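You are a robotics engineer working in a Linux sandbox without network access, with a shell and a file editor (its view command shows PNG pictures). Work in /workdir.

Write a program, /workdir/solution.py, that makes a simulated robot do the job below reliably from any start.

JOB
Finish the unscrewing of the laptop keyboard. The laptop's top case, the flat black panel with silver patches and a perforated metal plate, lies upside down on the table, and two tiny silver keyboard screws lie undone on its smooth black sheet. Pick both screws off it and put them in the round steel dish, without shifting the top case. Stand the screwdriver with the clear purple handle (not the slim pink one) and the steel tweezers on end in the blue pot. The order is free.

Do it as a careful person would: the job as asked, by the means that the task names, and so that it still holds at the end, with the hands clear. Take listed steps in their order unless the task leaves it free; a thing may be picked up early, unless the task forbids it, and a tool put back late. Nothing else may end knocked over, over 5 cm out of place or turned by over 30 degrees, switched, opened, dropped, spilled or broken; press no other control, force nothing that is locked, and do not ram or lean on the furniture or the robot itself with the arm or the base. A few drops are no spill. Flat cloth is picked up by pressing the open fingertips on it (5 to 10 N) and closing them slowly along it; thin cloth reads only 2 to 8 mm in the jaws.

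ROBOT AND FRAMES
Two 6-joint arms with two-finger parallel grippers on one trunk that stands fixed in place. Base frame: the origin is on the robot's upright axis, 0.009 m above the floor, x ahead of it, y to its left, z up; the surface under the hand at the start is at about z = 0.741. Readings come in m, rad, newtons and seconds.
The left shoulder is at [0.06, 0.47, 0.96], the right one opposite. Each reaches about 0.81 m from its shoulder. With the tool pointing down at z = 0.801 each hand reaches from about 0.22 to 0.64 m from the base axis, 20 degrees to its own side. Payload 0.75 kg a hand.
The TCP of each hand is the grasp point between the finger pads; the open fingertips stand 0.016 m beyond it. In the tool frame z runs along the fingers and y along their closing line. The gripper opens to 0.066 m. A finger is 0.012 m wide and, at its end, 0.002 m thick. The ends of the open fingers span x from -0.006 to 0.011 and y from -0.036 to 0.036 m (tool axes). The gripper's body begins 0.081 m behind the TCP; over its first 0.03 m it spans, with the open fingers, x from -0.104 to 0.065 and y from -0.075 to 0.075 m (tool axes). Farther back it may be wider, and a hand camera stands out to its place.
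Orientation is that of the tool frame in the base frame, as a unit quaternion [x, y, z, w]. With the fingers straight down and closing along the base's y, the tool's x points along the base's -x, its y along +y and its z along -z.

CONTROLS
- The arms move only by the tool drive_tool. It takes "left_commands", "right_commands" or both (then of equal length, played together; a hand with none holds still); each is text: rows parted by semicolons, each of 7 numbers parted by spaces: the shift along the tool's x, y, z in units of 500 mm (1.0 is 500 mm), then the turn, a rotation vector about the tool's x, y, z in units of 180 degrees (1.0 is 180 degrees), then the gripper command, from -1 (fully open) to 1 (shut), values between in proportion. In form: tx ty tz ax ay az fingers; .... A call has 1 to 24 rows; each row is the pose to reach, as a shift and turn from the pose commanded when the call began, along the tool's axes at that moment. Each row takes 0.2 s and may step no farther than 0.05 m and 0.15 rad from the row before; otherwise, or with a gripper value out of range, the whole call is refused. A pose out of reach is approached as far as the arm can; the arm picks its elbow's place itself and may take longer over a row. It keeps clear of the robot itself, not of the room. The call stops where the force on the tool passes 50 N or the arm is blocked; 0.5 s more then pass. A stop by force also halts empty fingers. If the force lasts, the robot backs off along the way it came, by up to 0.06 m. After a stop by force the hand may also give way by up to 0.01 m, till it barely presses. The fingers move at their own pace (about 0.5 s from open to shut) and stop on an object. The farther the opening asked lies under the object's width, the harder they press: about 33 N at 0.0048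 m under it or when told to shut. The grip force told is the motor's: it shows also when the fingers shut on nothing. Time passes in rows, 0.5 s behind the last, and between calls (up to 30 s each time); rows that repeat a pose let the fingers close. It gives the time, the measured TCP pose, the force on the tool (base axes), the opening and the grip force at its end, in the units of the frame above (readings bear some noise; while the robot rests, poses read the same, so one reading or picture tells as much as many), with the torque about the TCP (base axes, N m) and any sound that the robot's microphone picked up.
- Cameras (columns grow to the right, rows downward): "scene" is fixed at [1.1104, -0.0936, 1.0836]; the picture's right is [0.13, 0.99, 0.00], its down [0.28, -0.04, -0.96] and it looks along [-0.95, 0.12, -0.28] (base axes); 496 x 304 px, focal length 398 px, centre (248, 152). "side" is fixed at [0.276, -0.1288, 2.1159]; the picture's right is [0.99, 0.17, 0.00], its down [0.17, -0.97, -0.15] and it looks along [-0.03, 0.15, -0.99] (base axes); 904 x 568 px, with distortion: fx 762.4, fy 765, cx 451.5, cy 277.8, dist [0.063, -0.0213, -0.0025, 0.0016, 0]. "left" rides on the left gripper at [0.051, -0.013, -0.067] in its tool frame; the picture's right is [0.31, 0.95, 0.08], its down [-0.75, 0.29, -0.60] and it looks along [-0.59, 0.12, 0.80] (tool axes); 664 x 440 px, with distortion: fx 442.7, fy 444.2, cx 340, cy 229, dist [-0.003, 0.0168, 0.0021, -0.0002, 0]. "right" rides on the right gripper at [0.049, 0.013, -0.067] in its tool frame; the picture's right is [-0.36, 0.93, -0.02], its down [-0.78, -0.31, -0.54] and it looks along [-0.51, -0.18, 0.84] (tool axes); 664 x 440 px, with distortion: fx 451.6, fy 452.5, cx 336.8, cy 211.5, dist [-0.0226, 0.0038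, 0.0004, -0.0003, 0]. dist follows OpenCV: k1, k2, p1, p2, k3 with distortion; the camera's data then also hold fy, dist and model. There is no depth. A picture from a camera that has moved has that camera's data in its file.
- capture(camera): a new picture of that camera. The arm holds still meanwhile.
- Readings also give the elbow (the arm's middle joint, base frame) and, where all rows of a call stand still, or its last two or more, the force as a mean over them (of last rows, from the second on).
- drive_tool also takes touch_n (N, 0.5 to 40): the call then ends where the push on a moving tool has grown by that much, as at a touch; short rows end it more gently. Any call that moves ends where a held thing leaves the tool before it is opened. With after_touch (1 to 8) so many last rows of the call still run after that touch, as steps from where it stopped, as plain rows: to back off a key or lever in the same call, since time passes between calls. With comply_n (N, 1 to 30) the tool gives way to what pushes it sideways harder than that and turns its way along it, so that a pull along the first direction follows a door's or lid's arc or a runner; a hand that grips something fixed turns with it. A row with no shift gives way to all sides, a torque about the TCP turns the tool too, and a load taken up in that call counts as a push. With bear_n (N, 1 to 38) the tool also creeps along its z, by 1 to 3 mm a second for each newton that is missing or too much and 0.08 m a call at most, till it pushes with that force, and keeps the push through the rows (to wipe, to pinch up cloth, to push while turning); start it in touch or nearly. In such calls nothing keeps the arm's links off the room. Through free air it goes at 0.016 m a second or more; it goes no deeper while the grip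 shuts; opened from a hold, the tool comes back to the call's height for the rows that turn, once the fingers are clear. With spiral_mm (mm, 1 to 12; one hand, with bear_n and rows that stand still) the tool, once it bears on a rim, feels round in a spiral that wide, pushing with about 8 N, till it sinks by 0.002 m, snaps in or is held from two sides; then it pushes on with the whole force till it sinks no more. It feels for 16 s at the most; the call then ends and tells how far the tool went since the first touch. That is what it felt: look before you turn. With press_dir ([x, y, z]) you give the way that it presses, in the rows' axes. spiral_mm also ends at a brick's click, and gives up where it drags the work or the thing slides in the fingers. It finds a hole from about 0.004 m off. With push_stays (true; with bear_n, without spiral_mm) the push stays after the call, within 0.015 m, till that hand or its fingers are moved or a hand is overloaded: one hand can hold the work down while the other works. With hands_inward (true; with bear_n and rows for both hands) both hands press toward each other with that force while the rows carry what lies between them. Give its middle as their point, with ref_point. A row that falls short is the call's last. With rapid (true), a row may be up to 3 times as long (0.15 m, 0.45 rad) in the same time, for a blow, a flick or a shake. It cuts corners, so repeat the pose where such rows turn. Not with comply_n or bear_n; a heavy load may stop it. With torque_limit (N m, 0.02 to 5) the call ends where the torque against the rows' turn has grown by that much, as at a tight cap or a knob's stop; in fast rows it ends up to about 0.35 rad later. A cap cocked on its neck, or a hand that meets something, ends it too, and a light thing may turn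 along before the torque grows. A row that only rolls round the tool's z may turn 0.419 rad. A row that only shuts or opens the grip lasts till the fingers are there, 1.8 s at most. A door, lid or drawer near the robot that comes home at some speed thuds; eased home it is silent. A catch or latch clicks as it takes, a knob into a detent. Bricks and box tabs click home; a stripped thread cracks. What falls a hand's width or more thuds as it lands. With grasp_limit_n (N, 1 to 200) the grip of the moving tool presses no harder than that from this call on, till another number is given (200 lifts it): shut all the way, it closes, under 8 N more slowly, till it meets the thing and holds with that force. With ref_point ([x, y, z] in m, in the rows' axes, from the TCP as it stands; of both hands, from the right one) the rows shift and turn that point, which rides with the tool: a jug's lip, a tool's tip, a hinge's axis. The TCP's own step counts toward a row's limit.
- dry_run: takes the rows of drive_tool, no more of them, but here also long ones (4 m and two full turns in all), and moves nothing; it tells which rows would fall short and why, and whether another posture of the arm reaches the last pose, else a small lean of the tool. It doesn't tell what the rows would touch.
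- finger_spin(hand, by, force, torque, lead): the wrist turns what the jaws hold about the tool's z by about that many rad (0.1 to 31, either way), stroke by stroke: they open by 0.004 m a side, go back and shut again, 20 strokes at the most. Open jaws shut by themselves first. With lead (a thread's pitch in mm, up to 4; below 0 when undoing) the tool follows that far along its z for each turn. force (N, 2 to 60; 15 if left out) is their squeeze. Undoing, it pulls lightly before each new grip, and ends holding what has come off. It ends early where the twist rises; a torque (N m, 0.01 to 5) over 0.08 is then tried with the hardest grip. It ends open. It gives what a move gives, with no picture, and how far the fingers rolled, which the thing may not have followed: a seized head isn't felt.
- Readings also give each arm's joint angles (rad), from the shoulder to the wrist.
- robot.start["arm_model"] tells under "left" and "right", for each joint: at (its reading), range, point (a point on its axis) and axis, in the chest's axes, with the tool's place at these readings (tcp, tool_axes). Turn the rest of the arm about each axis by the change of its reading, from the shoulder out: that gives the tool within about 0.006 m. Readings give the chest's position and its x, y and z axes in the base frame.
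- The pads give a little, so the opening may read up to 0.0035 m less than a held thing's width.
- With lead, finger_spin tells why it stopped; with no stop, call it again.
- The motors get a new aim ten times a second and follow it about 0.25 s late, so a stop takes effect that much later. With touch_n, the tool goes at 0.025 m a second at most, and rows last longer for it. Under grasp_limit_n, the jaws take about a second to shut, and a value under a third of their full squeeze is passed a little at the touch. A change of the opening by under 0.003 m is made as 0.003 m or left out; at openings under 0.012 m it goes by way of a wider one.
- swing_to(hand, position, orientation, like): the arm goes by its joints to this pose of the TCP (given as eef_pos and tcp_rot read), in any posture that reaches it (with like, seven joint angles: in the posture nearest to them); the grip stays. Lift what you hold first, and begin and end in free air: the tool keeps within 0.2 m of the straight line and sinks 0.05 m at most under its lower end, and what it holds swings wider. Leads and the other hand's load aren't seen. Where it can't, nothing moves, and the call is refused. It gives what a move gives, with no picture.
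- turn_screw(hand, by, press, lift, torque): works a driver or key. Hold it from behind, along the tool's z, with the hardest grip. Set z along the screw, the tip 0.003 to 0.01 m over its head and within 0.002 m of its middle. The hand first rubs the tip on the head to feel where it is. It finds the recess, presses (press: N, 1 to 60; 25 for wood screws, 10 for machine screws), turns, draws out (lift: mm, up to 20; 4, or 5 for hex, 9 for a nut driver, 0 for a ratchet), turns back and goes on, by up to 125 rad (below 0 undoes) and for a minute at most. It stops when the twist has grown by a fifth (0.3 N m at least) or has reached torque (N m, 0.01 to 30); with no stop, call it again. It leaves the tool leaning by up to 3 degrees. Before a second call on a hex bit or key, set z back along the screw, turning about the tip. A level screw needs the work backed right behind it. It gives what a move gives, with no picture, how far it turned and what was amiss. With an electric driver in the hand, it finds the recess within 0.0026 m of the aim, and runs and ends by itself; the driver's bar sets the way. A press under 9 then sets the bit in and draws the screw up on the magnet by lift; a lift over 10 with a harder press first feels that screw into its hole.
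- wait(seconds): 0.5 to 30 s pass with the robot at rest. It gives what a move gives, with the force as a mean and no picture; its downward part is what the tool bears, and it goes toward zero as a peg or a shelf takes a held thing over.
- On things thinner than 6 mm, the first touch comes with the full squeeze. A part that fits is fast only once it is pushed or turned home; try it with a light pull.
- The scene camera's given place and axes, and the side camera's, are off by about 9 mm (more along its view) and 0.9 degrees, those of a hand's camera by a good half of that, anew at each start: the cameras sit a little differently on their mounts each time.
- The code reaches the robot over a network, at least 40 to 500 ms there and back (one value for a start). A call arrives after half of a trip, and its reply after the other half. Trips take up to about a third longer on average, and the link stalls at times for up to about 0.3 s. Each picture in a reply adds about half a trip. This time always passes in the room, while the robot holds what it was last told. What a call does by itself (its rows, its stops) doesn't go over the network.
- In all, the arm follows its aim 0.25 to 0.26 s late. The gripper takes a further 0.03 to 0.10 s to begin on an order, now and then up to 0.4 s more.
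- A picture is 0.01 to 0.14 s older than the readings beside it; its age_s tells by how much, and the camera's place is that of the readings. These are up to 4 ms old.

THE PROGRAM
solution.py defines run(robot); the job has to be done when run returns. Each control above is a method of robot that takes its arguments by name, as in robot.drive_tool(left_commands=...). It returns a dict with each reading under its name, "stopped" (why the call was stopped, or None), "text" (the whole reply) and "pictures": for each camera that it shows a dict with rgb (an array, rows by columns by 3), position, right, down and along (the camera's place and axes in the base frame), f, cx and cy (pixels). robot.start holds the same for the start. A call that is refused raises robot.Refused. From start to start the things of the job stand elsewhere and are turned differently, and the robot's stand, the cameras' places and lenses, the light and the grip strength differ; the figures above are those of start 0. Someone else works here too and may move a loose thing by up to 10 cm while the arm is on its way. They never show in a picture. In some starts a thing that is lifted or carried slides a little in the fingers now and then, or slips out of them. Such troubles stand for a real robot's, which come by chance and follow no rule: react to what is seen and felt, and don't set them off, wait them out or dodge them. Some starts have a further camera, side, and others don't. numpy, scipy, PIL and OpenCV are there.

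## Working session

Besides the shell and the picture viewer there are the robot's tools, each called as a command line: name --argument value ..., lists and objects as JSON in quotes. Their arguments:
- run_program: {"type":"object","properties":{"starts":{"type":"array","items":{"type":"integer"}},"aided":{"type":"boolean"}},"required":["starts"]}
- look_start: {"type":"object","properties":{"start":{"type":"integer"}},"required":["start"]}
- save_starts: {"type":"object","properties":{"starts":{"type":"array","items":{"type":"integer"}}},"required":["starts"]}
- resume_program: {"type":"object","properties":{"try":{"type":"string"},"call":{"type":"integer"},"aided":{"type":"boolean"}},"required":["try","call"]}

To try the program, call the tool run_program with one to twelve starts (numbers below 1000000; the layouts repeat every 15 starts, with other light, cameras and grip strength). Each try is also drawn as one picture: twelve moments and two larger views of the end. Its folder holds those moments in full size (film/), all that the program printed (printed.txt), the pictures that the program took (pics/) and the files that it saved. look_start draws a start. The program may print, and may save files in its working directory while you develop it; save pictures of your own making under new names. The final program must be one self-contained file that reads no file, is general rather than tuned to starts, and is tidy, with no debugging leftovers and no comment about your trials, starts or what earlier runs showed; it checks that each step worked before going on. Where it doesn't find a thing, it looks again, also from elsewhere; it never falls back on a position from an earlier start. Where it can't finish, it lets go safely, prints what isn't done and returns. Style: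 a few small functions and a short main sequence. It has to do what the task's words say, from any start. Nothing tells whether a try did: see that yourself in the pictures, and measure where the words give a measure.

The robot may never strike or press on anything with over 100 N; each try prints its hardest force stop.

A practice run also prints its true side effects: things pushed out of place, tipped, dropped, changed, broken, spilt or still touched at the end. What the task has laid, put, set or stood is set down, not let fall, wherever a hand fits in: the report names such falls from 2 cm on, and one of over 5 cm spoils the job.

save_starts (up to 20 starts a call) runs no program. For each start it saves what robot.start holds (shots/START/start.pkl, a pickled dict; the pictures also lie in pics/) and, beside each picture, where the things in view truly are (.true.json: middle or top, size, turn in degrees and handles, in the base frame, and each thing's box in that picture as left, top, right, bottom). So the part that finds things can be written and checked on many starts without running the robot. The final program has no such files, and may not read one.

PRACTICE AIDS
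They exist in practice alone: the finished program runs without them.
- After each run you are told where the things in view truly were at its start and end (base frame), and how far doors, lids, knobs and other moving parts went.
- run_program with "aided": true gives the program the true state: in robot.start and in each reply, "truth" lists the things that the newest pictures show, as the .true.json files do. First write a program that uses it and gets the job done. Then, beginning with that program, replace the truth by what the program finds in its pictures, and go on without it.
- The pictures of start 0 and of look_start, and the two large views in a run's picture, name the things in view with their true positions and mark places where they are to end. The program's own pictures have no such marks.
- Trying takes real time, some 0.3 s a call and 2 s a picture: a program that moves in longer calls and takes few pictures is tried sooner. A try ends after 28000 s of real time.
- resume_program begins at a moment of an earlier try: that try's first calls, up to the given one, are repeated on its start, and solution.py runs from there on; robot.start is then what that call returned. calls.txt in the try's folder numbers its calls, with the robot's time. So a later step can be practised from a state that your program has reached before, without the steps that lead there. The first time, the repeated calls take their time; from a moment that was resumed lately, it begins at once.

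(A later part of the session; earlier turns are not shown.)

```bash
cd /workdir && cat parts/c_find.py parts/d_arm.py
```

```text
# ---------------------------------------------------------------- finding things

def box(left, right, low, high):
    """A region, as a function that tells how many mm a point lies inside it."""
    return lambda u, v: np.minimum(np.minimum(u - left, right - u), np.minimum(v - low, high - v))


def disc(radius):
    return lambda u, v: radius - np.hypot(u, v)


def around(region, near, far):
    return lambda u, v: np.minimum(-region(u, v) - near, region(u, v) + far)


def union(*regions):
    return lambda u, v: np.max([region(u, v) for region in regions], 0)


def blade(u, v):
    return np.minimum(box(-62, 62, -4.2, 4.2)(u, v), (72 - u) / 9 - abs(v))


def black_sheet(u, v):
    return np.minimum(box(-142, 142, -77, 24)(u, v), -union(PLATE, PATCHES)(u, v))


PLATE = union(box(-57, 36, -24, 24), box(-57, 85, -24, 8), box(-65, 26, -29, -13))
PATCHES = union(box(-127, -119, -35, -27), box(-1, 6, -43, -35), box(55, 70, -58, -45))
HANDLE, SHAFT = box(-67, -3, -6, 6), box(0, 66, -1.5, 1.5)

# A kind of thing: half its length and width, the heights of its outline, the least fit that counts, and its parts in mm.
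Kind = namedtuple("Kind", "name half_length half_width heights least parts")
CASE = Kind("top case", 0.151, 0.099, [SHEET], 0.15, [
    (STEEL, PLATE), (STEEL, box(-143, -77, 26, 93)), (DARK, black_sheet), (DARK, box(115, 145, 0, 70)),
    (OTHER, around(box(-151, 151, -99, 99), -10, 0)), (WOOD, around(box(-151, 151, -99, 99), 0, 10))])
DISH = Kind("dish", 0.058, 0.058, [0.021], 0.33, [
    (STEEL, disc(45)), (OTHER, around(disc(58), -8, 0)), (WOOD, around(disc(58), 0, 10))])
POT = Kind("pot", 0.039, 0.039, [0.03, RIM], 0.12, [
    (DARK, disc(39)), (BLUE, around(disc(39), -8, 0)), (WOOD, around(disc(39), 0, 15))])
SCREWDRIVER = Kind("screwdriver", 0.0675, 0.007, [0.006], 0.2, [
    (PURPLE, HANDLE), (OTHER, around(HANDLE, -2, 0)), (OTHER, SHAFT), (WOOD, around(union(HANDLE, SHAFT), 1, 6)),
    (WOOD, box(5, 45, 3, 6)), (WOOD, box(5, 45, -6, -3))])
TWEEZERS = Kind("tweezers", 0.0625, 0.004, [0.003], 0.3, [
    (STEEL, blade), (OTHER, union(box(-62, -54, -4, 4), box(50, 62, -1, 1))),
    (WOOD, union(box(-68, -63, -4, 4), around(box(55, 60, 0, 0), 3, 5))),
    (WOOD, box(-62, 62, 5, 11)), (WOOD, box(-62, 62, -11, -5))])
Found = namedtuple("Found", "centre angle score")


def mosaic(views, points, heights):
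    """A top-down map of materials; wood shows wherever it is seen at one of the heights."""
    total, weights = np.zeros(points.shape[:2] + (7,), np.float32), np.full(points.shape[:2], 1e-9, np.float32)
    for view in views:
        layers, seen = zip(*(view.sample(points + Z * height, view.materials) for height in heights))
        seen = np.all(seen, 0)
        layers = np.array(layers)[:, seen] / 255
        layers[..., WOOD] = layers[..., WOOD].max(0)
        weight = np.linalg.norm(points[seen] - view.position, axis=1)**-4
        total[seen] += layers.min(0) * weight[:, None]
        weights[seen] += weight
    return total / weights[..., None]


def best_fit(kind, views, centre, reach, step, angles):
    """The place and angle, within reach of the centre, at which all parts of the thing fit best."""
    cells = round((np.hypot(kind.half_length, kind.half_width) + 0.01) / step)
    points = grid(centre, reach + cells * step, reach + cells * step, step)
    layers, best = cv2.split(mosaic(views, points, kind.heights)), Found(centre, 0.0, 0.0)
    for angle in [0.0] if kind.half_length == kind.half_width else angles:
        u, v, _ = np.moveaxis(1000 * grid(0, cells * step, cells * step, step, -angle), -1, 0)
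        score = 1
        for material, region in kind.parts:
            stamp = np.float32(ramp(region(u, v), -500 * step, 500 * step))
            score = score * cv2.matchTemplate(layers[material], stamp / stamp.sum(), cv2.TM_CCORR)
        _, top, _, (column, row) = cv2.minMaxLoc(score)
        if top > best.score:
            best = Found(points[row + cells, column + cells], angle, top)
    return best


def find(kind, views, centre, reach):
    """Look for a thing in the pictures, first coarsely and then finely."""
    step = np.clip(kind.half_length / 32, 0.002, 0.005)
    rough = best_fit(kind, views, centre, reach, step, np.radians(np.arange(0, 360, 4)))
    angles = rough.angle + np.radians(np.add.outer([0, 180], np.arange(-3, 3.1, 0.5)).ravel())
    return best_fit(kind, views, rough.centre, 0.01, step / 4, angles)


def shifted(before, after, points):
    """Whether wood has come or gone between two pictures, on a grid of half millimetres."""
    (old, old_seen), (new, new_seen) = (view.sample(points, view.materials) for view in (before, after))
    change = (cv2.absdiff(new, old)[..., WOOD] > 180) * old_seen * new_seen
    trace('shifted', cv2.erode(change, np.ones((7, 7))).sum())
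    return cv2.erode(change, np.ones((7, 7))).sum() > 100


def specks(views, centre, half_length, half_width, angle=0.0, region=None):
    """Bright spots of a screw head's size that the pictures agree on, the clearest first."""
    step, scores = 0.00025, []
    points = grid(centre, half_length, half_width, step, angle)
    ring = np.uint8(abs(np.hypot(*np.mgrid[-17:18, -17:18]) - 16) < 0.7)
    for view in views:
        rgb, seen = view.sample(points, view.rgb)
        light = np.log(rgb[..., 2] + np.float32(15))
        head = cv2.filter2D(light, -1, ramp(np.hypot(*np.mgrid[-10:11, -10:11]), 10, 5) / 183.2)
        rim = cv2.dilate(cv2.GaussianBlur(light, (0, 0), 2), ring)
        scores.append(np.ma.array(head - rim, mask=cv2.erode(seen, np.ones((25, 25))) == 0))
    score = np.ma.median(np.ma.stack(scores), 0).filled(0)
    if region:
        score *= region(*np.moveaxis(1000 * grid(0, half_length, half_width, step)[..., :2], -1, 0)) > 0
    found = []
    while score.max() > 0.1:
        found.append(points[np.unravel_index(score.argmax(), score.shape)])
        score[np.linalg.norm(points - found[-1], axis=-1) < 0.005] = 0
    return found


# ---------------------------------------------------------------- moving an arm

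BODY = np.vstack([np.column_stack(choices([-0.104, -0.05, 0, 0.065], [-0.075, -0.025, 0.025, 0.075], [-0.081, -0.111])),
                  np.column_stack(choices([-0.04, 0.04], [-0.04, 0.04], [-0.16, -0.23]))])
FLANKS = np.vstack([np.column_stack(choices([-x, x], [-y, 0, y], [z]))
                    for x, y, z in ((0.007, 0.012, 0.016), (0.014, 0.025, -0.014), (0.022, 0.04, -0.045))])
# Where the fingertips take a thing, the hand's axes in the thing's frame, and how much of it hangs below them.
Grasp = namedtuple("Grasp", "tip rotation in_hand hanging")


class Failed(Exception):
    """A step did not work."""


class Lost(Failed):
    """A thing has to be looked for all over the table."""


def friction(q):
    return np.array([0.0025, 0.0094, 0.0065, 0.002, 0.003, 0.003]) + [0, 0.0013, 0, 0.0015, 0.0008, 0] * abs(load(q))


def sag(q):
    return np.array([0, 0.002, 0.0065, 0, 0, 0]) + [0, 0.003, 0, 0.005, 0.002, 0] * load(q)


def strain(q):
    """A cost of postures that grows toward a straight elbow and rules out a straight wrist."""
    usable = (q[..., 2] > 0.3) & (abs(q[..., 4]) > 0.2)
    return np.where(usable, ramp(q[..., 2], 0.8, 0.3)**2 + 0.05 * abs(q[..., [3, 5]]).sum(-1), np.inf)


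class Arm:
    def __init__(self, robot, name):
        mirror = -1 if name == "left" else 1
        self.robot, self.name = robot, name
        self.signs, self.shoulder = np.array([mirror, 1, 1, mirror, 1, mirror]), np.array([0.06, -0.47 * mirror, 0.96])
        self.errors, self.bracket = np.zeros(len(SPREAD)), np.zeros(3)
        self.read(robot.start)
        self.aim, self.opening, self.last_view, self.held = self.q, OPEN, None, None

    def read(self, reply):
        self.q = np.delete(reply[f"{self.name}_joint angles"], 2) * self.signs
        self.width, self.height = reply[f"{self.name}_width"], reply[f"{self.name}_eef_pos"][2]

    def pose(self, q=None):
        return fingertips(self.shoulder, self.q if q is None else q, self.errors)

    def solve(self, tip, rotation, flip=1):
        """Joint readings that put the fingertips there, NaN where none do."""
        q = wanted = inverse(self.shoulder, tip - rotation @ TIP, rotation, flip)
        for _ in range(3):
            q = np.nan_to_num(q)
            q = q + wanted - true_angles(q, self.errors)
        return np.where(((q > LOWEST) & (q < HIGHEST)).all(-1, keepdims=True), q, np.nan)

    def outline(self):
        """Points on the hand and on the tool that it holds, in the tool frame."""
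        points = [BODY, FLANKS + np.sign(FLANKS) * Y * self.opening / 2]
        if self.held:
            points.append(TIP + np.outer(self.held.hanging * np.linspace(-0.3, 1, 10), self.held.in_hand[0]))
        return np.vstack(points)

    def snap(self):
        self.last_view = View(self.robot.capture(camera=self.name)["pictures"][self.name], self)
        return self.last_view

    def moved(self, reply, aim):
        self.read(reply)
        self.aim = self.q - sag(self.q) if reply["stopped"] else aim
        if reply["stopped"]:
            raise Failed(reply["stopped"])

    def swing(self, q, splits=2):
        """Go to a posture by the joints, in two halves if it is refused as a whole."""
        position, rotation = forward(self.shoulder, q - sag(q))
        try:
            self.moved(self.robot.swing_to(hand=self.name, position=position.tolist(),
                                           orientation=Rotation.from_matrix(rotation).as_quat().tolist(),
                                           like=np.insert(q * self.signs, 2, 0).tolist()), q - sag(q))
        except self.robot.Refused:
            if not splits:
                raise
            self.swing((self.q + q) / 2, splits - 1)
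            self.swing(q, splits - 1)

    def settle(self):
        self.read(self.robot.wait(seconds=0.7))

    def drive(self, aims, **options):
        """Send joint aims as rows of tool poses."""
        origin, axes = forward(self.shoulder, self.aim)
        positions, rotations = forward(self.shoulder, np.array(aims))
        rows = np.column_stack([(positions - origin) @ axes / 0.5, Rotation.from_matrix(axes.T @ rotations).as_rotvec() / np.pi,
                                np.full(len(aims), 1 - 2 * self.opening / OPEN)])
        options[f"{self.name}_commands"] = "; ".join(" ".join(f"{value:.6f}" for value in row) for row in rows)
        self.moved(self.robot.drive_tool(**options), aims[-1])

    def grip(self, opening, force=200):
        self.opening = opening
        self.drive([self.aim] * 6, grasp_limit_n=force)

    def release(self):
        self.grip(self.width + 0.014)
        self.held = None

    def glide(self, tip, rotation, stride=0.008):
        """Move the fingertips in a straight line, with aims that make up for the joints' sag and friction."""
        start, facing = self.pose()
        share = np.linspace(0, 1, int(np.clip(np.linalg.norm(tip - start) / stride, 4, 21)))
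        twist = Rotation.from_matrix(facing.T @ rotation).as_rotvec()
        path = self.solve(start + np.outer(share, tip - start), facing @ turn(twist, share), np.sign(self.q[4]))
        if np.isnan(path).any():
            raise Failed("a move is out of reach")
        aims = path - sag(path) + friction(path) * np.clip(np.gradient(path, share, axis=0) / 0.002, -1, 1)
        self.drive([*aims, aims[-1], aims[-1]])

    def line_up(self, tip):
        """Trim waist and wrist until the shoulder alone would bring the fingertips to the place."""
        joints = np.eye(6)[[0, 1, 4]]
        for _ in range(8):
            here = self.pose()[0]
            slopes = (self.pose(self.q + 0.001 * joints)[0] - here) / 0.001
            change = np.linalg.lstsq(slopes.T, tip - here, rcond=0.05)[0] * [1, 0, 1]
            if np.linalg.norm(change @ slopes) < 0.001:
                break
            self.drive([self.aim + np.clip(0.7 * change, -0.03, 0.03) @ joints])
        trace('line_up', _, change @ slopes * 1000)

    def per_metre(self):
        """The turn of the shoulder that lowers the fingertips by a metre, at their present reach."""
        return SHOULDER / apart(self.pose()[0], self.shoulder)

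    def hover(self, tip, rotation, height):
        self.glide(*self.pose(self.solve(tip, rotation) - height * self.per_metre()))
        self.line_up(tip)

    def lead(self):
        """How far the shoulder's aim lies below the one at which it would push neither way."""
        return (self.aim + sag(self.q) - self.q)[1]

    def touch_down(self, lowest):
        """Lower the shoulder in small steps until the fingertips stop following it, then ease off."""
        heights = [self.height]
        while len(heights) < 4 or heights[-4] - heights[-1] > 0.0008 or self.lead() < friction(self.q)[1] + 0.004:
            if self.pose()[0][2] < lowest:
                raise Failed("the fingertips met nothing")
            self.drive([self.aim + 0.0035 * SHOULDER])
            heights.append(self.height)
        trace('touch', np.diff(heights) * 1000, (self.lead() - friction(self.q)[1]) * 1000)
        self.drive([self.aim - (self.lead() + 0.3 * friction(self.q)[1]) * SHOULDER])
        trace('eased', (self.height - heights[-1]) * 1000)

    def lift(self, height):
        """Rise by the shoulder alone, which drags nothing along."""
        rise = (self.lead() + friction(self.q)[1]) * SHOULDER + height * self.per_metre()
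        self.drive(np.linspace(self.aim, self.aim - rise, 8)[1:])

    def check_hold(self):
        if self.width < 0.0012:
            raise Failed("the fingers are empty")
```

```bash
cd /workdir && cat parts/e_bench.py parts/f_screws.py parts/g_tools.py parts/h_main.py dev/wrap.py
```

```text
# ---------------------------------------------------------------- the bench: what lies where, and safe ways over it

PARKED = np.array([0, -0.3, 1.6, 0, 1.7, 0])
SWEEP = [[-0.1, 1.5, 0, 2.05, 0], [0.3, 1.05, 0, 2.0, 0], [0.3, 1.05, 0, 1.7, 0]]
CELL = 0.003


def table_points(picture):
    """Points of the table top that the fixed camera shows."""
    rows, columns = np.multiply(8, np.nonzero(wood(cv2.GaussianBlur(picture["rgb"], (0, 0), 2)[::8, ::8])))
    rays = (np.outer(columns - picture["cx"], picture["right"]) + np.outer(rows - picture["cy"], picture["down"])) / picture["f"]
    rays = rays[rays[:, 2] + picture["along"][2] < -0.05] + picture["along"]
    return picture["position"] + rays * (TABLE - picture["position"][2]) / rays[:, 2:]


def cheapest(cost, complaint):
    if not np.isfinite(cost).any():
        raise Failed(complaint)
    return np.nanargmin(cost)


def distances(mask):
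    return cv2.distanceTransform(np.uint8(~mask), cv2.DIST_L2, 5) * CELL


class Bench:
    def __init__(self, robot):
        self.robot, self.arms = robot, [Arm(robot, "left"), Arm(robot, "right")]
        self.calibration, self.things, self.cells = Calibration(self.arms), {}, None
        self.standing, self.losses = [], []

    def at(self, point, height=0.0):
        """The point at a height over the table."""
        return point * [1, 1, 0] + Z * (self.calibration.table + height)

    def nearest_arm(self, *points):
        return min(self.arms, key=lambda arm: apart(np.array(points), arm.shoulder).max())

    def on_chart(self, chart, points):
        return map_coordinates(chart, np.moveaxis(points - self.cells[0, 0], -1, 0)[1::-1] / CELL, order=0, mode="nearest")

    def room(self, tip, rotation, outline, bulky=0.23):
        """The hand's least distance from the trunk and from what is on the table, at each pose."""
        points = tip[..., None, :] + (outline - TIP) @ np.swapaxes(rotation, -1, -2)
        height = points[..., 2] - self.calibration.table
        gaps = [height - 0.025, (abs(points - [0, 0, 0.8]) - [0.18, 0.6, 0.035]).max(-1)]
        if self.things:
            gaps += [np.maximum(apart(points, self.things[POT.name].centre) - POT.half_width, height - RIM),
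                     np.maximum(self.on_chart(self.to_bulky, points), height - bulky)]
            gaps += [np.linalg.norm(points - end, axis=-1) - 0.015 for end in self.standing]
        return np.min(gaps, (0, -1))

    def travel(self, arm, q):
        """Swing to a posture, with the shoulder raised no more than it takes to keep clear."""
        for other in self.arms:
            if other is not arm and q is not PARKED:
                self.park(other)
        up, down = choices(*[np.arange(0, 1, 0.07)] * 2)
        corners = np.broadcast_arrays(arm.q, arm.q - np.outer(up, SHOULDER), q - np.outer(down, SHOULDER), q)
        rise, over, sink = (np.minimum(self.room(*arm.pose(np.linspace(a, b, 30)), arm.outline()), 0.035)
                            for a, b in zip(corners, corners[1:]))
        best = np.argmin(up + down + 300 * (rise[0] - rise.min(0) - over.min(0) + sink[-1] - sink.min(0)))
        for a, b in zip(corners, corners[1:]):
            for stage in np.linspace(a[best], b[best], 1 + int(np.ceil((abs(b - a)[best] * [1, 1, 1, 1, 1, 0.3]).max())))[1:]:
                arm.swing(stage)
        arm.settle()

    def park(self, arm):
        if abs(arm.q - PARKED).max() > 0.1:
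            self.travel(arm, PARKED)

    def sweep(self, arm, offset):
        """Pictures of all the table that lies before an arm."""
        table, views = table_points(self.robot.start["pictures"]["scene"]), []
        for index, angle in enumerate(np.radians(np.arange(offset - 140, 81, 9)) * arm.signs[0]):
            if (apart(table, arm.shoulder + 0.5 * level(angle)) < 0.15).sum() > 1:
                self.travel(arm, np.r_[angle, SWEEP[index % 3]])
                views.append(arm.snap())
        if views:
            arm.bracket = fit_bracket(views)
        return views

    def survey(self, offset):
        """Look over the whole table, find the things and chart the free space."""
        views = [view for arm in self.arms for view in self.sweep(arm, offset)]
        self.calibration.learn(views)
        gazes = np.array([view.gaze(self.calibration.table) for view in views])
        centre, reach = (gazes.min(0) + gazes.max(0)) / 2, np.ptp(gazes, axis=0).max() / 2 + 0.15
        things = {kind.name: find(kind, views, centre, reach) for kind in (CASE, DISH, POT, SCREWDRIVER, TWEEZERS)}
        trace('survey', len(views), *[(k[:3], round(f.score, 2)) for k, f in things.items()])
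        self.cells = grid(centre, reach, reach, CELL)
        layers = mosaic(views, self.cells, [0])
        self.to_anything = distances(layers[..., SURELY_WOOD] < 0.5)
        table = cv2.fillConvexPoly(np.zeros(layers.shape[:2]), cv2.convexHull(cv2.findNonZero(np.uint8(self.to_anything > 0.01))), 1)
        unknown = table * layers[..., OTHER] > 0.7
        for kind in (CASE, DISH, POT):
            local = (self.cells - things[kind.name].centre) @ turn(Z, things[kind.name].angle)
            unknown &= (abs(local) - [kind.half_length, kind.half_width, 1]).max(-1) > 0.025
        self.things, self.to_bulky = things, distances(distances(~unknown) > 0.025) - 0.025

    def look(self, arm, points, distance, unlike=()):
        """A picture of the points from as nearly above as the arm manages, and from elsewhere than the given ones."""
        model, points = arm.last_view or arm.snap(), points.reshape(-1, 3)
        tilt, heading, spin, far = choices(np.arange(0, 0.9, 0.14), *[np.radians(np.arange(0, 360, 30))] * 2, [1, 1.3])
        mount, sight = model.mount + arm.bracket, model.mount_axes @ [0, -0.25 if arm.held else -0.12, 1]
        upright = Rotation.align_vectors([Z, Y], [sight, Y], [100, 1])[0].as_matrix()
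        rotation = turn(Z, heading) @ turn(Y, tilt) @ turn(Z, spin) @ DOWN @ upright
        eye = points.mean(0) - distance * far[:, None] * (rotation @ sight)
        tip = eye + rotation @ (TIP - mount)
        if not arm.held and arm.opening < OPEN:
            arm.grip(OPEN)
        q, pixels = arm.solve(tip, rotation), model.project_tool((points - tip[:, None]) @ rotation + TIP)
        hidden = 1 - map_coordinates(model.clear(arm.width), pixels.T[::-1], order=0).mean(0)
        cost = 15 * hidden + tilt + far + strain(q) + 0.1 * abs(q - arm.q).sum(1)
        cost[self.room(tip, rotation, arm.outline()) < 0.04] = np.inf
        for view in unlike:
            cost += 2 * ramp(np.linalg.norm(eye - view.position, axis=1), 0.45 * distance, 0)
        self.travel(arm, q[cheapest(cost, "there is no place to look from")])
        self.calibration.learn([arm.snap()])
        return arm.last_view

    def cover(self, kind, margin, step):
        """A grid of points over a thing where it was last seen."""
        found = self.things[kind.name]
        return grid(self.at(found.centre, kind.heights[-1]), kind.half_length + margin, kind.half_width + margin, step, found.angle)

    def locate(self, arm, kind):
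        """Look at a thing closely, and again from elsewhere until a picture shows all of it. Returns that picture."""
        views, distance = [], 0.25
        for _ in range(4):
            views.append(self.look(arm, self.cover(kind, 0.02, 0.02), distance, views))
            found = find(kind, views[-1:], self.at(self.things[kind.name].centre), 0.2)
            trace('locate', kind.name, found.centre * 1000, np.degrees(found.angle), found.score, truly(kind))
            if found.score < kind.least:
                distance = 0.35
                continue
            self.things[kind.name], distance = found, 0.25
            if views[-1].sample(self.cover(kind, 0.006, 0.004), views[-1].rgb)[1].mean() > 0.97:
                return views[-1]
        raise Lost(f"the {kind.name} is not where it was seen")

    def approach(self, arm, tip, rotation):
        """Bring the fingertips to just over a place."""
        self.travel(arm, arm.solve(tip, rotation) - SHOULDER * 0.06 / apart(tip, arm.shoulder))
        arm.hover(tip, rotation, 0.014)

    def pick(self, arm, grasp, force):
        """From just over a thing: touch down around it, close and lift."""
        arm.touch_down(grasp.tip[2] - 0.012)
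        touch = arm, arm.q, grasp.tip[2] - self.calibration.table
        trace('at', (arm.pose()[0] - grasp.tip) @ grasp.rotation * 1000)
        arm.grip(0, force)
        trace('width', arm.width * 1000)
        arm.check_hold()
        arm.held = grasp
        arm.lift(0.04)
        arm.check_hold()
        self.calibration.touches.append(touch)

    def set_down(self, arm, tip, rotation):
        """Put what is held on the surface at a place."""
        self.approach(arm, tip, rotation)
        arm.touch_down(tip[2] - 0.012)
        arm.release()
        arm.lift(0.06)


# ---------------------------------------------------------------- the screws

HEAD = 0.003


def reach_down(bench, arm, point, headings):
    """The most nearly upright turn of the hand that reaches a low point."""
    tilt, heading = choices(np.arange(0, 0.8, 0.05), headings)
    rotation = turn(np.cross(point - arm.shoulder, Z) / apart(point, arm.shoulder), tilt) @ turn(Z, heading) @ DOWN
    tip = point + np.outer(0.005 * tilt, Z)
    room = bench.room(tip, rotation, BODY, bulky=0)
    cost = 3 * tilt + strain(arm.solve(tip, rotation)) + np.where(room > 0.005, 2 * ramp(room, 0.03, 0), np.inf)
    best = cheapest(cost, "the place is out of reach")
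    return tip[best], rotation[best]


def find_screw(bench, arm):
    """The place of a screw that fell on the way, or else of one on the black sheet."""
    case = bench.things[CASE.name]
    sheet = grid(bench.at(case.centre + turn(Z, case.angle) @ [0, -0.05, 0], SHEET), 0.12, 0.03, 0.03, case.angle)
    views = []
    for _ in range(4):
        views.append(bench.look(arm, sheet, 0.26, views))
        case = find(CASE, bench.calibration.views, bench.at(case.centre), 0.02)
        if len(views) > 1 and case.score > CASE.least:
            bench.things[CASE.name] = case
            heads = specks(views, bench.at(case.centre, SHEET + HEAD), 0.15, 0.085, case.angle, lambda u, v: black_sheet(u, v) + 1)
            trace('case', case.centre * 1000, np.degrees(case.angle), case.score, np.array(heads).ravel() * 1000, truly(CASE))
            if heads:
                return heads[0] - HEAD * Z
    raise Lost("no loose screw is to be seen")


def move_screw(bench, side):
    """Pinch up one screw and set it down in the dish, a little to one side of its middle."""
    case = bench.things[CASE.name]
    arm = bench.nearest_arm(case.centre, bench.things[DISH.name].centre)
    dish_view = bench.locate(arm, DISH)
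    screw = find_screw(bench, arm)
    tip, rotation = reach_down(bench, arm, screw, case.angle + np.array([-0.5, 0.5]) * np.pi)
    arm.grip(0.014)
    bench.approach(arm, tip, rotation)
    heads = specks([arm.snap()], screw + HEAD * Z, 0.012, 0.012, region=disc(5))
    trace('hover', [(h - screw - HEAD * Z) @ rotation * 1000 for h in heads])
    if not heads:
        raise Failed("the screw is not between the fingers")
    tip = tip + (heads[0] - HEAD * Z - screw) / 2
    arm.line_up(tip)
    bench.pick(arm, Grasp(tip, rotation, np.eye(3), 0.0), 7)
    arm.snap(); trace('picked', truly(CASE))
    spot = bench.at(bench.things[DISH.name].centre + 0.012 * side * level(case.angle), 0.002)
    bench.set_down(arm, *reach_down(bench, arm, spot, np.radians(np.arange(0, 360, 15))))
    bench.locate(arm, DISH)


# ---------------------------------------------------------------- the screwdriver and the tweezers

# Where each may be held, measured from its middle toward its point, and the cost of holding it there.
HOLDS = {TWEEZERS.name: {-0.042: 0, -0.052: 0.3, 0.036: 0.3, 0.046: 1}, SCREWDRIVER.name: {-0.042: 0, 0.048: 3}}
POT_FLOOR = 0.003


def grasps(bench, arm, kind):
    """The ways in which an arm can take a lying tool near one of its ends, each with its cost."""
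    found = bench.things[kind.name]
    hold, pitch, roll, side = choices(list(HOLDS[kind.name]), np.radians(np.arange(-35, 41, 5)),
                                      np.radians(np.arange(-24, 25, 4)), [0, np.pi])
    in_hand = turn(X, roll) @ turn(Y, -pitch) @ turn(Z, side) @ DOWN
    rotation = turn(Z, found.angle + np.pi * (hold > 0)) @ in_hand
    tip = bench.at(found.centre) + np.outer(hold, level(found.angle)) + np.outer(0.005 * abs(pitch) + 0.012 * abs(roll), Z)
    room = bench.room(tip, rotation, BODY, bulky=0)
    cost = (strain(arm.solve(tip, rotation)) + pitch**2 + 10 * abs(roll) + [HOLDS[kind.name][h] for h in hold]
            + np.where(room > 0, ramp(room, 0.02, 0), np.inf))
    return [(cost[i], Grasp(tip[i], rotation[i], in_hand[i], kind.half_length + abs(hold[i])))
            for i in np.argsort(cost)[:80] if cost[i] < np.inf]


def insertion(bench, arm, grasp):
    """The cost, the pose and the posture high above it, of the best way to stand a held tool on the pot's floor."""
    heading, lean, flip = choices(np.radians(np.arange(0, 360, 5)), [-0.3, -0.2, 0.2, 0.3], [1, -1])
    frame = turn(Z, heading) @ turn(Y, np.pi / 2 + lean)
    up, rotation = -frame[..., 0], frame @ grasp.in_hand
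    tip = bench.at(bench.things[POT.name].centre - 0.03 * up, POT_FLOOR) + grasp.hanging * up
    low, high = (arm.solve(tip + Z * rise, rotation, flip) for rise in (0, 0.12))
    room = np.min([bench.room(tip + Z * rise, rotation, np.vstack([BODY, FLANKS]), bulky=0) for rise in (0, 0.025, 0.05)], 0)
    cost = (strain(low) + strain(high) + 0.5 * np.nan_to_num(abs(high - low).max(1))**2 - abs(lean)
            + np.where(room > 0.004, 2 * ramp(room, 0.025, 0), np.inf) + 2 * ramp(bench.room(tip, rotation, BODY), 0.02, 0))
    best = np.argmin(cost)
    return cost[best], tip[best], rotation[best], high[best]


def best_grasp(bench, arms, kind):
    """The arm and grasp for a tool; one that cannot go on to the pot is the last resort."""
    options = [(cost + min(insertion(bench, arm, grasp)[0], 20), arm, grasp) for arm in arms for cost, grasp in grasps(bench, arm, kind)]
    if not options:
        raise Failed(f"the {kind.name} is out of reach")
    cost, arm, grasp = min(options, key=lambda option: option[0])
    trace('plan', cost, arm.name, grasp.hanging, np.degrees(np.arcsin(grasp.in_hand[:2, 2])), grasp.in_hand[0, 0])
    return arm, grasp


def pass_on(bench, arm):
    """Lay the held tool on a free spot from which the arm nearer to the pot can take it."""
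    grasp, taker = arm.held, bench.nearest_arm(bench.things[POT.name].centre)
    spots = bench.cells[::5, ::5][bench.to_anything[::5, ::5] > 0.025]
    spots = spots[(apart(spots, arm.shoulder) < 0.72) & (apart(spots, taker.shoulder) < 0.78)]
    index, angle = choices(range(len(spots)), np.radians(np.arange(0, 360, 15)))
    tip, rotation = spots[index] * [1, 1, 0] + Z * grasp.tip[2], turn(Z, angle) @ grasp.in_hand
    free = np.min([bench.on_chart(bench.to_anything, tip + length * level(angle)) for length in np.arange(-0.02, 0.12, 0.02)], 0)
    taking = np.min([strain(taker.solve(tip + 0.08 * end * level(angle), turn(Z, angle + end * np.pi) @ turn(Y, -pitch) @ DOWN)) + pitch
                     for end in (0, 1) for pitch in (0, 0.25, 0.5)], 0)
    cost = strain(arm.solve(tip, rotation)) + 2 * taking + 2 * ramp(free, 0.05, 0.015) + apart(tip, grasp.tip)
    best = cheapest(np.where((free > 0.015) & (bench.room(tip, rotation, BODY) > 0), cost, np.inf), "there is no free spot between the arms")
    trace('pass', tip[best], np.degrees(angle[best]), free[best], taking[best], cost[best])
    bench.set_down(arm, tip[best], rotation[best])


def take_tool(bench, kind):
    arm, _ = best_grasp(bench, bench.arms, kind)
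    if apart(bench.things[POT.name].centre, arm.shoulder) < 0.84:
        bench.locate(arm, POT)
    view = bench.locate(arm, kind)
    _, grasp = best_grasp(bench, [arm], kind)
    arm.grip(2 * kind.half_width + 0.014)
    bench.approach(arm, grasp.tip, grasp.rotation)
    if shifted(view, arm.snap(), bench.cover(kind, 0.015, 0.0005)):
        raise Failed(f"the {kind.name} has been moved")
    bench.pick(arm, grasp, 25)
    return arm


def stand_tool(bench, kind):
    """Stand a tool on end in the pot, passing it to the other arm if need be."""
    arm = take_tool(bench, kind)
    if insertion(bench, arm, arm.held)[0] == np.inf:
        pass_on(bench, arm)
        arm = take_tool(bench, kind)
    cost, tip, rotation, high = insertion(bench, arm, arm.held)
    if cost == np.inf:
        raise Failed("the pot is out of reach")
    bench.travel(arm, high)
    arm.glide(tip, rotation, 0.006)
    arm.check_hold()
    bench.robot.capture(camera='scene'); trace('down', cost, rotation[:, 2], (arm.pose()[0] - tip) * 1000, truly(kind))
    arm.release()
    arm.glide(tip + 0.07 * Z - 0.02 * rotation[:, 2], rotation)
    bench.locate(arm, POT); trace('END', truly(kind), truly(POT))


# ---------------------------------------------------------------- the job

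def let_go(bench, arm):
    """After a failed step: put back what is still held and get clear of the table."""
    if arm.held and arm.width > 0.0012:
        try:
            bench.set_down(arm, arm.held.tip, arm.held.rotation)
        except (Failed, bench.robot.Refused) as trouble:
            print(f"Could not put it back: {trouble}")
    if arm.opening == 0:
        arm.release()
    if arm.pose()[0][2] < bench.calibration.table + 0.05:
        arm.lift(0.06)


def attempt(bench, name, step, *details):
    """Try a step a few times, and tell whether it worked."""
    for _ in range(5):
        try:
            step(bench, *details)
            return True
        except (Failed, bench.robot.Refused) as trouble:
            print(f"{name}: {trouble}")
            for arm in bench.arms:
                let_go(bench, arm)
            if isinstance(trouble, Lost):
                break
    return False


def run(robot):
    bench = Bench(robot)
    steps = [("first screw into the dish", move_screw, -1), ("second screw into the dish", move_screw, 1),
             ("tweezers into the pot", stand_tool, TWEEZERS), ("screwdriver into the pot", stand_tool, SCREWDRIVER)]
    for offset in (0, 13):
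        if steps and attempt(bench, "survey", Bench.survey, offset):
            steps = [step for step in steps if not attempt(bench, *step)]
    for arm in bench.arms:
        attempt(bench, "hands clear", Bench.park, arm)
    print("Not done: " + ", ".join(step[0] for step in steps) if steps else "Done.")


# ---- development wrapper ----
import pickle as _pickle, traceback as _tb
np.set_printoptions(precision=4, suppress=True, linewidth=170)
def trace(*a): print('%.0f' % REC.t, *[np.round(x, 2 if np.max(np.abs(x), initial=0) < 20 else 1) if isinstance(x, (np.ndarray, float, np.floating)) else x for x in a])
def truly(kind):
    t = REC.T.get({'top case': 'laptop top case', 'dish': 'steel screw dish', 'pot': 'blue tool pot', 'screwdriver': 'clear purple screwdriver', 'tweezers': 'steel tweezers'}[kind.name])
    return '<%d %d %d y%s t%s z%s>' % (*np.round(np.multiply(t['centre'], 1000)), t.get('yaw'), t.get('tilt'), t.get('foot_top_z')) if t else ''
class _Rec:
    def __init__(s, robot):
        s._r = robot; s.start = robot.start; s.Refused = robot.Refused; s.log = []; s.T = {}; s.screws = []; s.t = 0; s.keep('start', {}, robot.start)
    def keep(s, n, kw, r):
        c = dict(r); c['pictures'] = {k: dict(p, rgb=None) for k, p in r.get('pictures', {}).items()}
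        for k, p in r.get('pictures', {}).items(): c['pictures'][k]['png'] = cv2.imencode('.png', p['rgb'])[1].tobytes()
        s.log.append((n, kw, c)); s.t = r.get('t', s.t)
        for t in r.get('truth', []): s.T[t['name']] = t
        s.screws = [t for t in r.get('truth', []) if t['name'] == 'keyboard screw'] or s.screws
    def __getattr__(s, n):
        def f(**kw):
            try: r = getattr(s._r, n)(**kw)
            except s.Refused as e:
                print('REFUSED', n, str(e)[:300]); raise
            s.keep(n, kw, r)
            if r.get('stopped'): print('STOPPED', len(s.log) - 1, r['stopped'])
            return r
        return f
_run = run
def run(robot):
    global REC
    REC = _Rec(robot)
    try: _run(REC)
    except Exception: print(_tb.format_exc())
    finally: _pickle.dump(REC.log, open('log.pkl', 'wb'))
    print(' \n' * 1500)
```

```bash
cd /workdir && cat dev/logs.py dev/ds.py dev/p.sh dev/mont.py; dev/p.sh 012 | cut -c1-200 | head -150; ls runs/012_start0 runs/012_start0/pics | head -100
```

```text
import pickle,cv2,numpy as np
def load(run,pics=True):
    L=pickle.load(open(f'/workdir/runs/{run}/log.pkl','rb'));last=None
    for n,kw,r in L:
        if 't' in r: last=r
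        r['last']=last
        for p in r.get('pictures',{}).values():
            if pics: p['rgb']=cv2.imdecode(np.frombuffer(p['png'],np.uint8),1)
            del p['png']
    return L
def truth(L):
    T={};S=[]
    for n,kw,r in L:
        for t in r.get('truth',[]):
            T.setdefault(t['name'],t)
            if t['name']=='keyboard screw' and all(np.linalg.norm(np.subtract(t['centre'],s))>.003 for s in S): S.append(t['centre'])
    return T,S
import sys,glob,os,time;sys.path.insert(0,'/workdir/dev')
import pickle,logs
from mont import mont
from types import SimpleNamespace as NS
for _f in sorted(glob.glob('/workdir/parts/*.py')): exec(compile(open(_f).read(),_f,'exec'))
np.set_printoptions(precision=2,suppress=True,linewidth=190)
cv2.setNumThreads(1)
def trace(*a): pass
def truly(k): return ''
class FakeArm:
    def __init__(s,n): s.name=n;m=-1 if n=='left' else 1;s.signs=np.array([m,1,1,m,1,m]);s.shoulder=np.array([.06,-.47*m,.96]);s.errors=np.zeros(18);s.bracket=np.zeros(3)
RUNS=[f.split('/')[-1] for f in sorted(glob.glob('/workdir/runs/00[56]_*'))]
def dataset(run):
    L=logs.load(run);T,S=logs.truth(L);A={n:FakeArm(n) for n in('left','right')};V=[]
    for n,kw,r in L:
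        if n=='capture' and kw['camera'] in A:
            h=kw['camera'];a=A[h];a.q=np.delete(r['last'][h+'_joint angles'],2)*a.signs;a.width=r['last'][h+'_width'];v=View(r['pictures'][h],a);v.aim=kw.get('aim') or (None if run<'007' or abs(a.q[1:]-SWEEP).max(1).min()<.07 else 'x');V+=[v]*(a.width>.06 and v.axes[2,2]<-.5).__bool__()
    f=f'/workdir/dev/{run}_c.pkl'
    if not os.path.exists(f):
        t=time.time()
        for a in A.values():
            W=[v for v in V if v.arm is a and not v.aim]
            if W: a.bracket=fit_bracket(W)
        C=Calibration(list(A.values()));z=T['blue tool pot']['foot_top_z'][0]
        for v in V:
            if not v.aim: C.add(v)
        C.solve();z0=C.table;g0=np.array([v.gaze(z) for v in C.views])
        for v in V:
            if v.aim: C.add(v)
        C.solve();print(run,len(V),'table err sweep %.1f all %.1f'%((z0-z)*1000,(C.table-z)*1000),'shift max %.1f'%(np.linalg.norm(g0-[v.gaze(z) for v in C.views[:len(g0)]],axis=1).max()*1000),round(time.time()-t))
        pickle.dump(([(a.errors,a.bracket) for a in A.values()],[(v.position,v.axes) for v in V],C.table),open(f,'wb'))
    E,P,table=pickle.load(open(f,'rb'))
    for a,e in zip(A.values(),E): a.errors,a.bracket=e
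    for v,p in zip(V,P): v.position,v.axes=p
    return V,T,S,table
if __name__=='__main__':
    for r in RUNS[int(sys.argv[1])::2]: dataset(r)
#!/bin/bash
# p.sh RUNGLOB [grep pattern]
for r in /workdir/runs/$1*; do echo "== $(basename $r)"; grep -v '^ *$' $r/printed.txt | grep -E "${2:-.}" | cut -c1-200; done
import sys,cv2,numpy as np
def mont(files,out,cols,w=None,labels=None):
    ims=[]
    for i,f in enumerate(files):
        im=cv2.imread(f) if isinstance(f,str) else f.copy()
        if im is None: continue
        if w: im=cv2.resize(im,(w,int(im.shape[0]*w/im.shape[1])),interpolation=cv2.INTER_AREA if w<im.shape[1] else cv2.INTER_CUBIC)
        lab=labels[i] if labels else (f[-32:] if isinstance(f,str) else str(i))
        cv2.putText(im,lab,(3,12),0,0.4,(0,255,255),1)
        ims.append(im)
    H=max(i.shape[0] for i in ims);W=max(i.shape[1] for i in ims)
    rows=(len(ims)+cols-1)//cols
    M=np.zeros((rows*H,cols*W,3),np.uint8)
    for k,im in enumerate(ims):
        M[k//cols*H:k//cols*H+im.shape[0],k%cols*W:k%cols*W+im.shape[1]]=im
    cv2.imwrite(out,M)
if __name__=='__main__':
    mont(sys.argv[4:],sys.argv[1],int(sys.argv[2]),int(sys.argv[3]))
== 012_start0
65 survey 18 ('top', 0.36) ('dis', 0.85) ('pot', 0.22) ('scr', 0.4) ('twe', 0.48)
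83 locate dish [304.2  98.  740.3] 0.0 0.85 <303 100 752 y-54.0 t0 z[0.741, 0.764]>
92 case [ 343.4 -202.7  740.2] 276.5 0.32 [ 279.  -118.7  748.7  274.  -179.2  748.7] <343 -201 745 y-84.0 t0 z[0.741, 0.749]>
106 line_up 2 [-0.61 -0.04 -0.01]
106 hover []
first screw into the dish: the screw is not between the fingers
115 locate dish [304.2  98.  740.2] 0.0 0.85 <303 100 752 y-54.0 t0 z[0.741, 0.764]>
124 case [ 343.4 -202.7  740.2] 276.5 0.33 [ 273.8 -179.2  748.7  279.  -118.7  748.7] <343 -201 745 y-84.0 t0 z[0.741, 0.749]>
138 line_up 2 [-0.31 -0.39 -0.01]
138 hover []
first screw into the dish: the screw is not between the fingers
147 locate dish [304.2  98.5 740.3] 0.0 0.87 <303 100 752 y-54.0 t0 z[0.741, 0.764]>
157 case [ 343.4 -202.7  740.1] 276.5 0.32 [ 273.8 -179.2  748.6  279.  -118.5  748.6] <343 -201 745 y-84.0 t0 z[0.741, 0.749]>
168 line_up 0 [-0.44 -0.37 -0.02]
168 hover []
first screw into the dish: the screw is not between the fingers
178 locate dish [304.2  98.5 740.2] 0.0 0.87 <303 100 752 y-54.0 t0 z[0.741, 0.764]>
188 case [ 343.4 -202.7  740.2] 276.5 0.32 [ 278.7 -118.5  748.7  273.8 -179.4  748.7] <343 -201 745 y-84.0 t0 z[0.741, 0.749]>
201 line_up 2 [ 0.16 -0.64 -0.01]
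201 hover []
first screw into the dish: the screw is not between the fingers
210 locate dish [304.2  98.5 740.2] 0.0 0.83 <303 100 752 y-54.0 t0 z[0.741, 0.764]>
220 case [ 343.4 -201.5  740.3] 276.5 0.32 [ 278.6 -118.6  748.8  273.7 -179.3  748.8] <343 -201 745 y-84.0 t0 z[0.741, 0.749]>
234 line_up 2 [ 0.02 -0.96 -0.02]
234 hover []
first screw into the dish: the screw is not between the fingers
243 locate dish [303.7  98.5 740.4] 0.0 0.85 <303 100 752 y-54.0 t0 z[0.741, 0.764]>
252 case [ 343.4 -201.5  740.4] 276.5 0.32 [ 278.6 -118.6  748.9  273.7 -179.3  748.9] <343 -201 745 y-84.0 t0 z[0.741, 0.749]>
270 line_up 6 [0.82 0.2  0.01]
270 hover []
second screw into the dish: the screw is not between the fingers
279 locate dish [303.7  98.5 740.4] 0.0 0.82 <303 100 752 y-54.0 t0 z[0.741, 0.764]>
289 case [ 342.2 -201.5  740.5] 276.5 0.32 [ 278.7 -118.4  749.   273.5 -179.2  749. ] <343 -201 745 y-84.0 t0 z[0.741, 0.749]>
303 line_up 3 [-0.18 -0.45 -0.01]
303 hover []
second screw into the dish: the screw is not between the fingers
313 locate dish [303.7  98.5 740.5] 0.0 0.86 <303 100 752 y-54.0 t0 z[0.741, 0.764]>
323 case [ 342.2 -201.5  740.6] 276.5 0.32 [ 278.7 -118.4  749.1  273.5 -179.2  749.1] <343 -201 745 y-84.0 t0 z[0.741, 0.749]>
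335 line_up 0 [-0.54 -0.03 -0.01]
335 hover []
second screw into the dish: the screw is not between the fingers
344 locate dish [303.7  98.5 740.6] 0.0 0.86 <303 100 752 y-54.0 t0 z[0.741, 0.764]>
354 case [ 342.2 -201.5  740.8] 276.5 0.32 [ 273.3 -179.4  749.3  278.2 -118.7  749.3] <343 -201 745 y-84.0 t0 z[0.741, 0.749]>
368 line_up 2 [ 0.17 -0.33 -0.  ]
368 hover []
second screw into the dish: the screw is not between the fingers
377 locate dish [303.2  98.5 740.8] 0.0 0.84 <303 100 752 y-54.0 t0 z[0.741, 0.764]>
387 case [ 342.2 -201.5  741. ] 276.5 0.32 [ 273.3 -179.4  749.5  278.2 -118.7  749.5] <343 -201 745 y-84.0 t0 z[0.741, 0.749]>
402 line_up 3 [-0.08 -0.14 -0.  ]
402 hover []
second screw into the dish: the screw is not between the fingers
404 plan 0.44 right 0.11 [20.  0.] 0.94
412 locate pot [478.7 103.  740.9] 0.0 0.53 <480 105 784 y-110.0 t0 z[0.741, 0.826]>
416 locate tweezers [ 519.7 -176.   741.3] 356.5 0.78 <521 -175 742 y-3.0 t0 z[0.741, 0.742]>
416 plan 0.43 right 0.11 [20.  0.] 0.94
432 line_up 1 [-0.07 -0.98 -0.12]
432 shifted 0
442 touch [-2.2 -1.2 -2.2 -1.4 -1.8 -2.  -2.2  0.  -0.1  0. ] 7.07
443 eased 0.1
443 at [ 0.84 -0.69 -0.4 ]
445 width 7.6
REFUSED swing_to it found no way there; nothing moved
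460 down -0.11 [ 0.46  0.65 -0.6 ] [-0.07 -0.46  2.02] <486 113 805 y-125.0 t74 z[0.745, 0.866]>
472 locate pot [479.2 103.5 741.5] 0.0 0.49 <480 105 784 y-110.0 t0 z[0.741, 0.826]>
472 END <484 109 796 y-135.0 t109 z[0.746, 0.847]> <480 105 784 y-110.0 t0 z[0.741, 0.826]>
472 plan 1.87 left 0.11 [-5.   -3.98] 1.0
482 locate pot [479.7 103.5 741.5] 0.0 0.48 <480 105 784 y-110.0 t0 z[0.741, 0.826]>
488 locate screwdriver [243.8 240.3 741.5] 310.0 0.44 <244 242 746 y-50.0 t2 z[0.737, 0.755]>
488 plan 1.87 left 0.11 [-5.   -3.98] 1.0
503 line_up 2 [-0.4   0.85  0.04]
503 shifted 238
screwdriver into the pot: the screwdriver has been moved
506 plan 1.87 left 0.11 [-5.   -3.98] 1.0
513 locate pot [479.2 103.5 741.6] 0.0 0.57 <480 105 784 y-110.0 t0 z[0.741, 0.826]>
518 locate screwdriver [242.7 241.9 741.5] 310.0 0.48 <244 242 746 y-50.0 t2 z[0.737, 0.755]>
518 plan 1.87 left 0.11 [-5.   -3.98] 1.0
533 line_up 3 [-0.68  0.54  0.04]
533 shifted 150
screwdriver into the pot: the screwdriver has been moved
535 plan 1.87 left 0.11 [-5.   -3.98] 1.0
543 locate pot [479.2 104.  741.4] 0.0 0.59 <480 105 784 y-110.0 t0 z[0.741, 0.826]>
547 locate screwdriver [242.2 241.9 741.3] 310.0 0.53 <244 242 746 y-50.0 t2 z[0.737, 0.755]>
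547 plan 1.88 left 0.11 [-5.   -3.98] 1.0
562 line_up 4 [ 0.01 -0.9  -0.04]
562 shifted 112
screwdriver into the pot: the screwdriver has been moved
565 plan 1.88 left 0.11 [-5.   -3.98] 1.0
573 locate pot [478.7 104.  741.3] 0.0 0.66 <480 105 784 y-110.0 t0 z[0.741, 0.826]>
577 locate screwdriver [242.2 242.4 741.2] 310.0 0.52 <244 242 746 y-50.0 t2 z[0.737, 0.755]>
577 plan 1.88 left 0.11 [-5.   -3.98] 1.0
592 line_up 3 [-0.03 -0.82 -0.03]
592 shifted 115
screwdriver into the pot: the screwdriver has been moved
594 plan 1.88 left 0.11 [-5.   -3.98] 1.0
602 locate pot [478.7 104.  741.1] 0.0 0.61 <480 105 784 y-110.0 t0 z[0.741, 0.826]>
606 locate screwdriver [242.2 241.9 741.1] 310.0 0.51 <244 242 746 y-50.0 t2 z[0.737, 0.755]>
606 plan 1.89 left 0.11 [-5.   -3.98] 1.0
620 line_up 2 [-0.04  0.3   0.01]
620 shifted 134
screwdriver into the pot: the screwdriver has been moved
688 survey 18 ('top', 0.29) ('dis', 0.64) ('pot', 0.16) ('scr', 0.15) ('twe', 0.13)
713 locate dish [300.3  99.8 742.6] 0.0 0.85 <303 100 752 y-54.0 t0 z[0.741, 0.764]>
725 case [ 340.9 -200.7  742.7] 277.0 0.3 [ 276.3 -117.5  751.2  271.7 -178.2  751.2] <343 -201 745 y-84.0 t0 z[0.741, 0.749]>
739 line_up 2 [-0.61 -0.21 -0.01]
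739 hover []
first screw into the dish: the screw is not between the fingers
748 locate dish [299.8  99.8 742.7] 0.0 0.85 <303 100 752 y-54.0 t0 z[0.741, 0.764]>
760 case [ 340.9 -200.7  742.8] 277.0 0.31 [ 271.5 -178.5  751.3  276.1 -117.7  751.3] <343 -201 745 y-84.0 t0 z[0.741, 0.749]>
774 line_up 2 [ 0.23 -0.55 -0.01]
774 hover []
first screw into the dish: the screw is not between the fingers
784 locate dish [300.3 100.3 742.9] 0.0 0.85 <303 100 752 y-54.0 t0 z[0.741, 0.764]>
794 case [ 340.9 -200.7  742.7] 277.0 0.31 [ 271.5 -178.5  751.2  276.3 -117.7  751.2] <343 -201 745 y-84.0 t0 z[0.741, 0.749]>
812 line_up 5 [0.69 0.6  0.02]
812 hover []
first screw into the dish: the screw is not between the fingers
822 locate dish [300.3 100.3 742.7] 0.0 0.85 <303 100 752 y-54.0 t0 z[0.741, 0.764]>
833 case [ 340.9 -200.7  742.7] 277.0 0.32 [ 276.1 -117.5  751.2  271.4 -178.3  751.2] <343 -201 745 y-84.0 t0 z[0.741, 0.749]>
848 line_up 2 [ 0.03 -0.74 -0.02]
848 hover []
first screw into the dish: the screw is not between the fingers
856 locate dish [299.8 100.3 742.7] 0.0 0.85 <303 100 752 y-54.0 t0 z[0.741, 0.764]>
868 case [ 340.9 -200.7  742.7] 277.0 0.32 [ 276.1 -117.5  751.2  271.4 -178.3  751.2] <343 -201 745 y-84.0 t0 z[0.741, 0.749]>
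884 line_up 3 [-0.37 -0.21 -0.01]
884 hover []
first screw into the dish: the screw is not between the fingers
893 locate dish [299.8 100.3 742.7] 0.0 0.85 <303 100 752 y-54.0 t0 z[0.741, 0.764]>
905 case [ 340.9 -200.7  742.8] 277.0 0.32 [ 276.3 -117.7  751.3  271.7 -178.2  751.3] <343 -201 745 y-84.0 t0 z[0.741, 0.749]>
918 line_up 0 [-0.58 -0.19 -0.01]
918 hover []
second screw into the dish: the screw is not between the fingers
927 locate dish [299.8 100.3 742.8] 0.0 0.86 <303 100 752 y-54.0 t0 z[0.741, 0.764]>
940 case [ 340.9 -200.7  742.8] 277.0 0.32 [ 271.4 -178.3  751.3  276.1 -117.7  751.3] <343 -201 745 y-84.0 t0 z[0.741, 0.749]>
953 line_up 0 [-0.36 -0.17 -0.01]
953 hover []
second screw into the dish: the screw is not between the fingers
963 locate dish [299.8  99.8 742.8] 0.0 0.85 <303 100 752 y-54.0 t0 z[0.741, 0.764]>
975 case [ 340.9 -200.7  742.8] 277.0 0.32 [ 276.1 -117.5  751.3  271.7 -178.2  751.3] <343 -201 745 y-84.0 t0 z[0.741, 0.749]>
988 line_up 0 [-0.2  -0.48 -0.01]
988 hover []
second screw into the dish: the screw is not between the fingers
998 locate dish [300.3 100.3 742.8] 0.0 0.85 <303 100 752 y-54.0 t0 z[0.741, 0.764]>
1010 case [ 340.9 -200.7  742.8] 277.0 0.32 [ 271.4 -178.3  751.3  276.1 -117.5  751.3] <343 -201 745 y-84.0 t0 z[0.741, 0.749]>
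1025 line_up 2 [-0.93  0.18 -0.01]
1025 hover []
second screw into the dish: the screw is not between the fingers
1034 locate dish [300.3 100.3 742.9] 0.0 0.84 <303 100 752 y-54.0 t0 z[0.741, 0.764]>
1046 case [ 340.9 -200.7  742.2] 277.0 0.31 [ 276.5 -117.2  750.7  271.9 -178.   750.7] <343 -201 745 y-84.0 t0 z[0.741, 0.749]>
1062 line_up 2 [-0.74 -0.08 -0.01]
runs/012_start0:
calls.txt
film
film.png
log.pkl
pics
printed.txt
solution.py

runs/012_start0/pics:
000_left.json
000_left.png
000_right.json
000_right.png
000_scene.json
000_scene.png
000_side.json
000_side.png
006_left.json
006_left.png
009_left.json
009_left.png
013_left.json
013_left.png
016_left.json
016_left.png
020_left.json
020_left.png
023_left.json
023_left.png
027_left.json
027_left.png
030_left.json
030_left.png
038_right.json
038_right.png
041_right.json
041_right.png
045_right.json
045_right.png
048_right.json
048_right.png
052_right.json
052_right.png
055_right.json
055_right.png
059_right.json
059_right.png
062_right.json
062_right.png
066_right.json
066_right.png
069_right.json
069_right.png
073_right.json
073_right.png
077_right.json
077_right.png
080_right.json
080_right.png
090_right.json
090_right.png
097_right.json
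097_right.png
101_right.json
101_right.png
104_right.json
104_right.png
114_right.json
114_right.png
121_right.json
121_right.png
125_right.json
125_right.png
128_right.json
128_right.png
135_right.json
135_right.png
142_right.json
142_right.png
146_right.json
146_right.png
149_right.json
149_right.png
158_right.json
158_right.png
165_right.json
165_right.png
169_right.json
169_right.png
172_right.json
172_right.png
181_right.json
181_right.png
188_right.json
188_right.png
191_right.json
191_right.png
194_right.json
194_right.png
```

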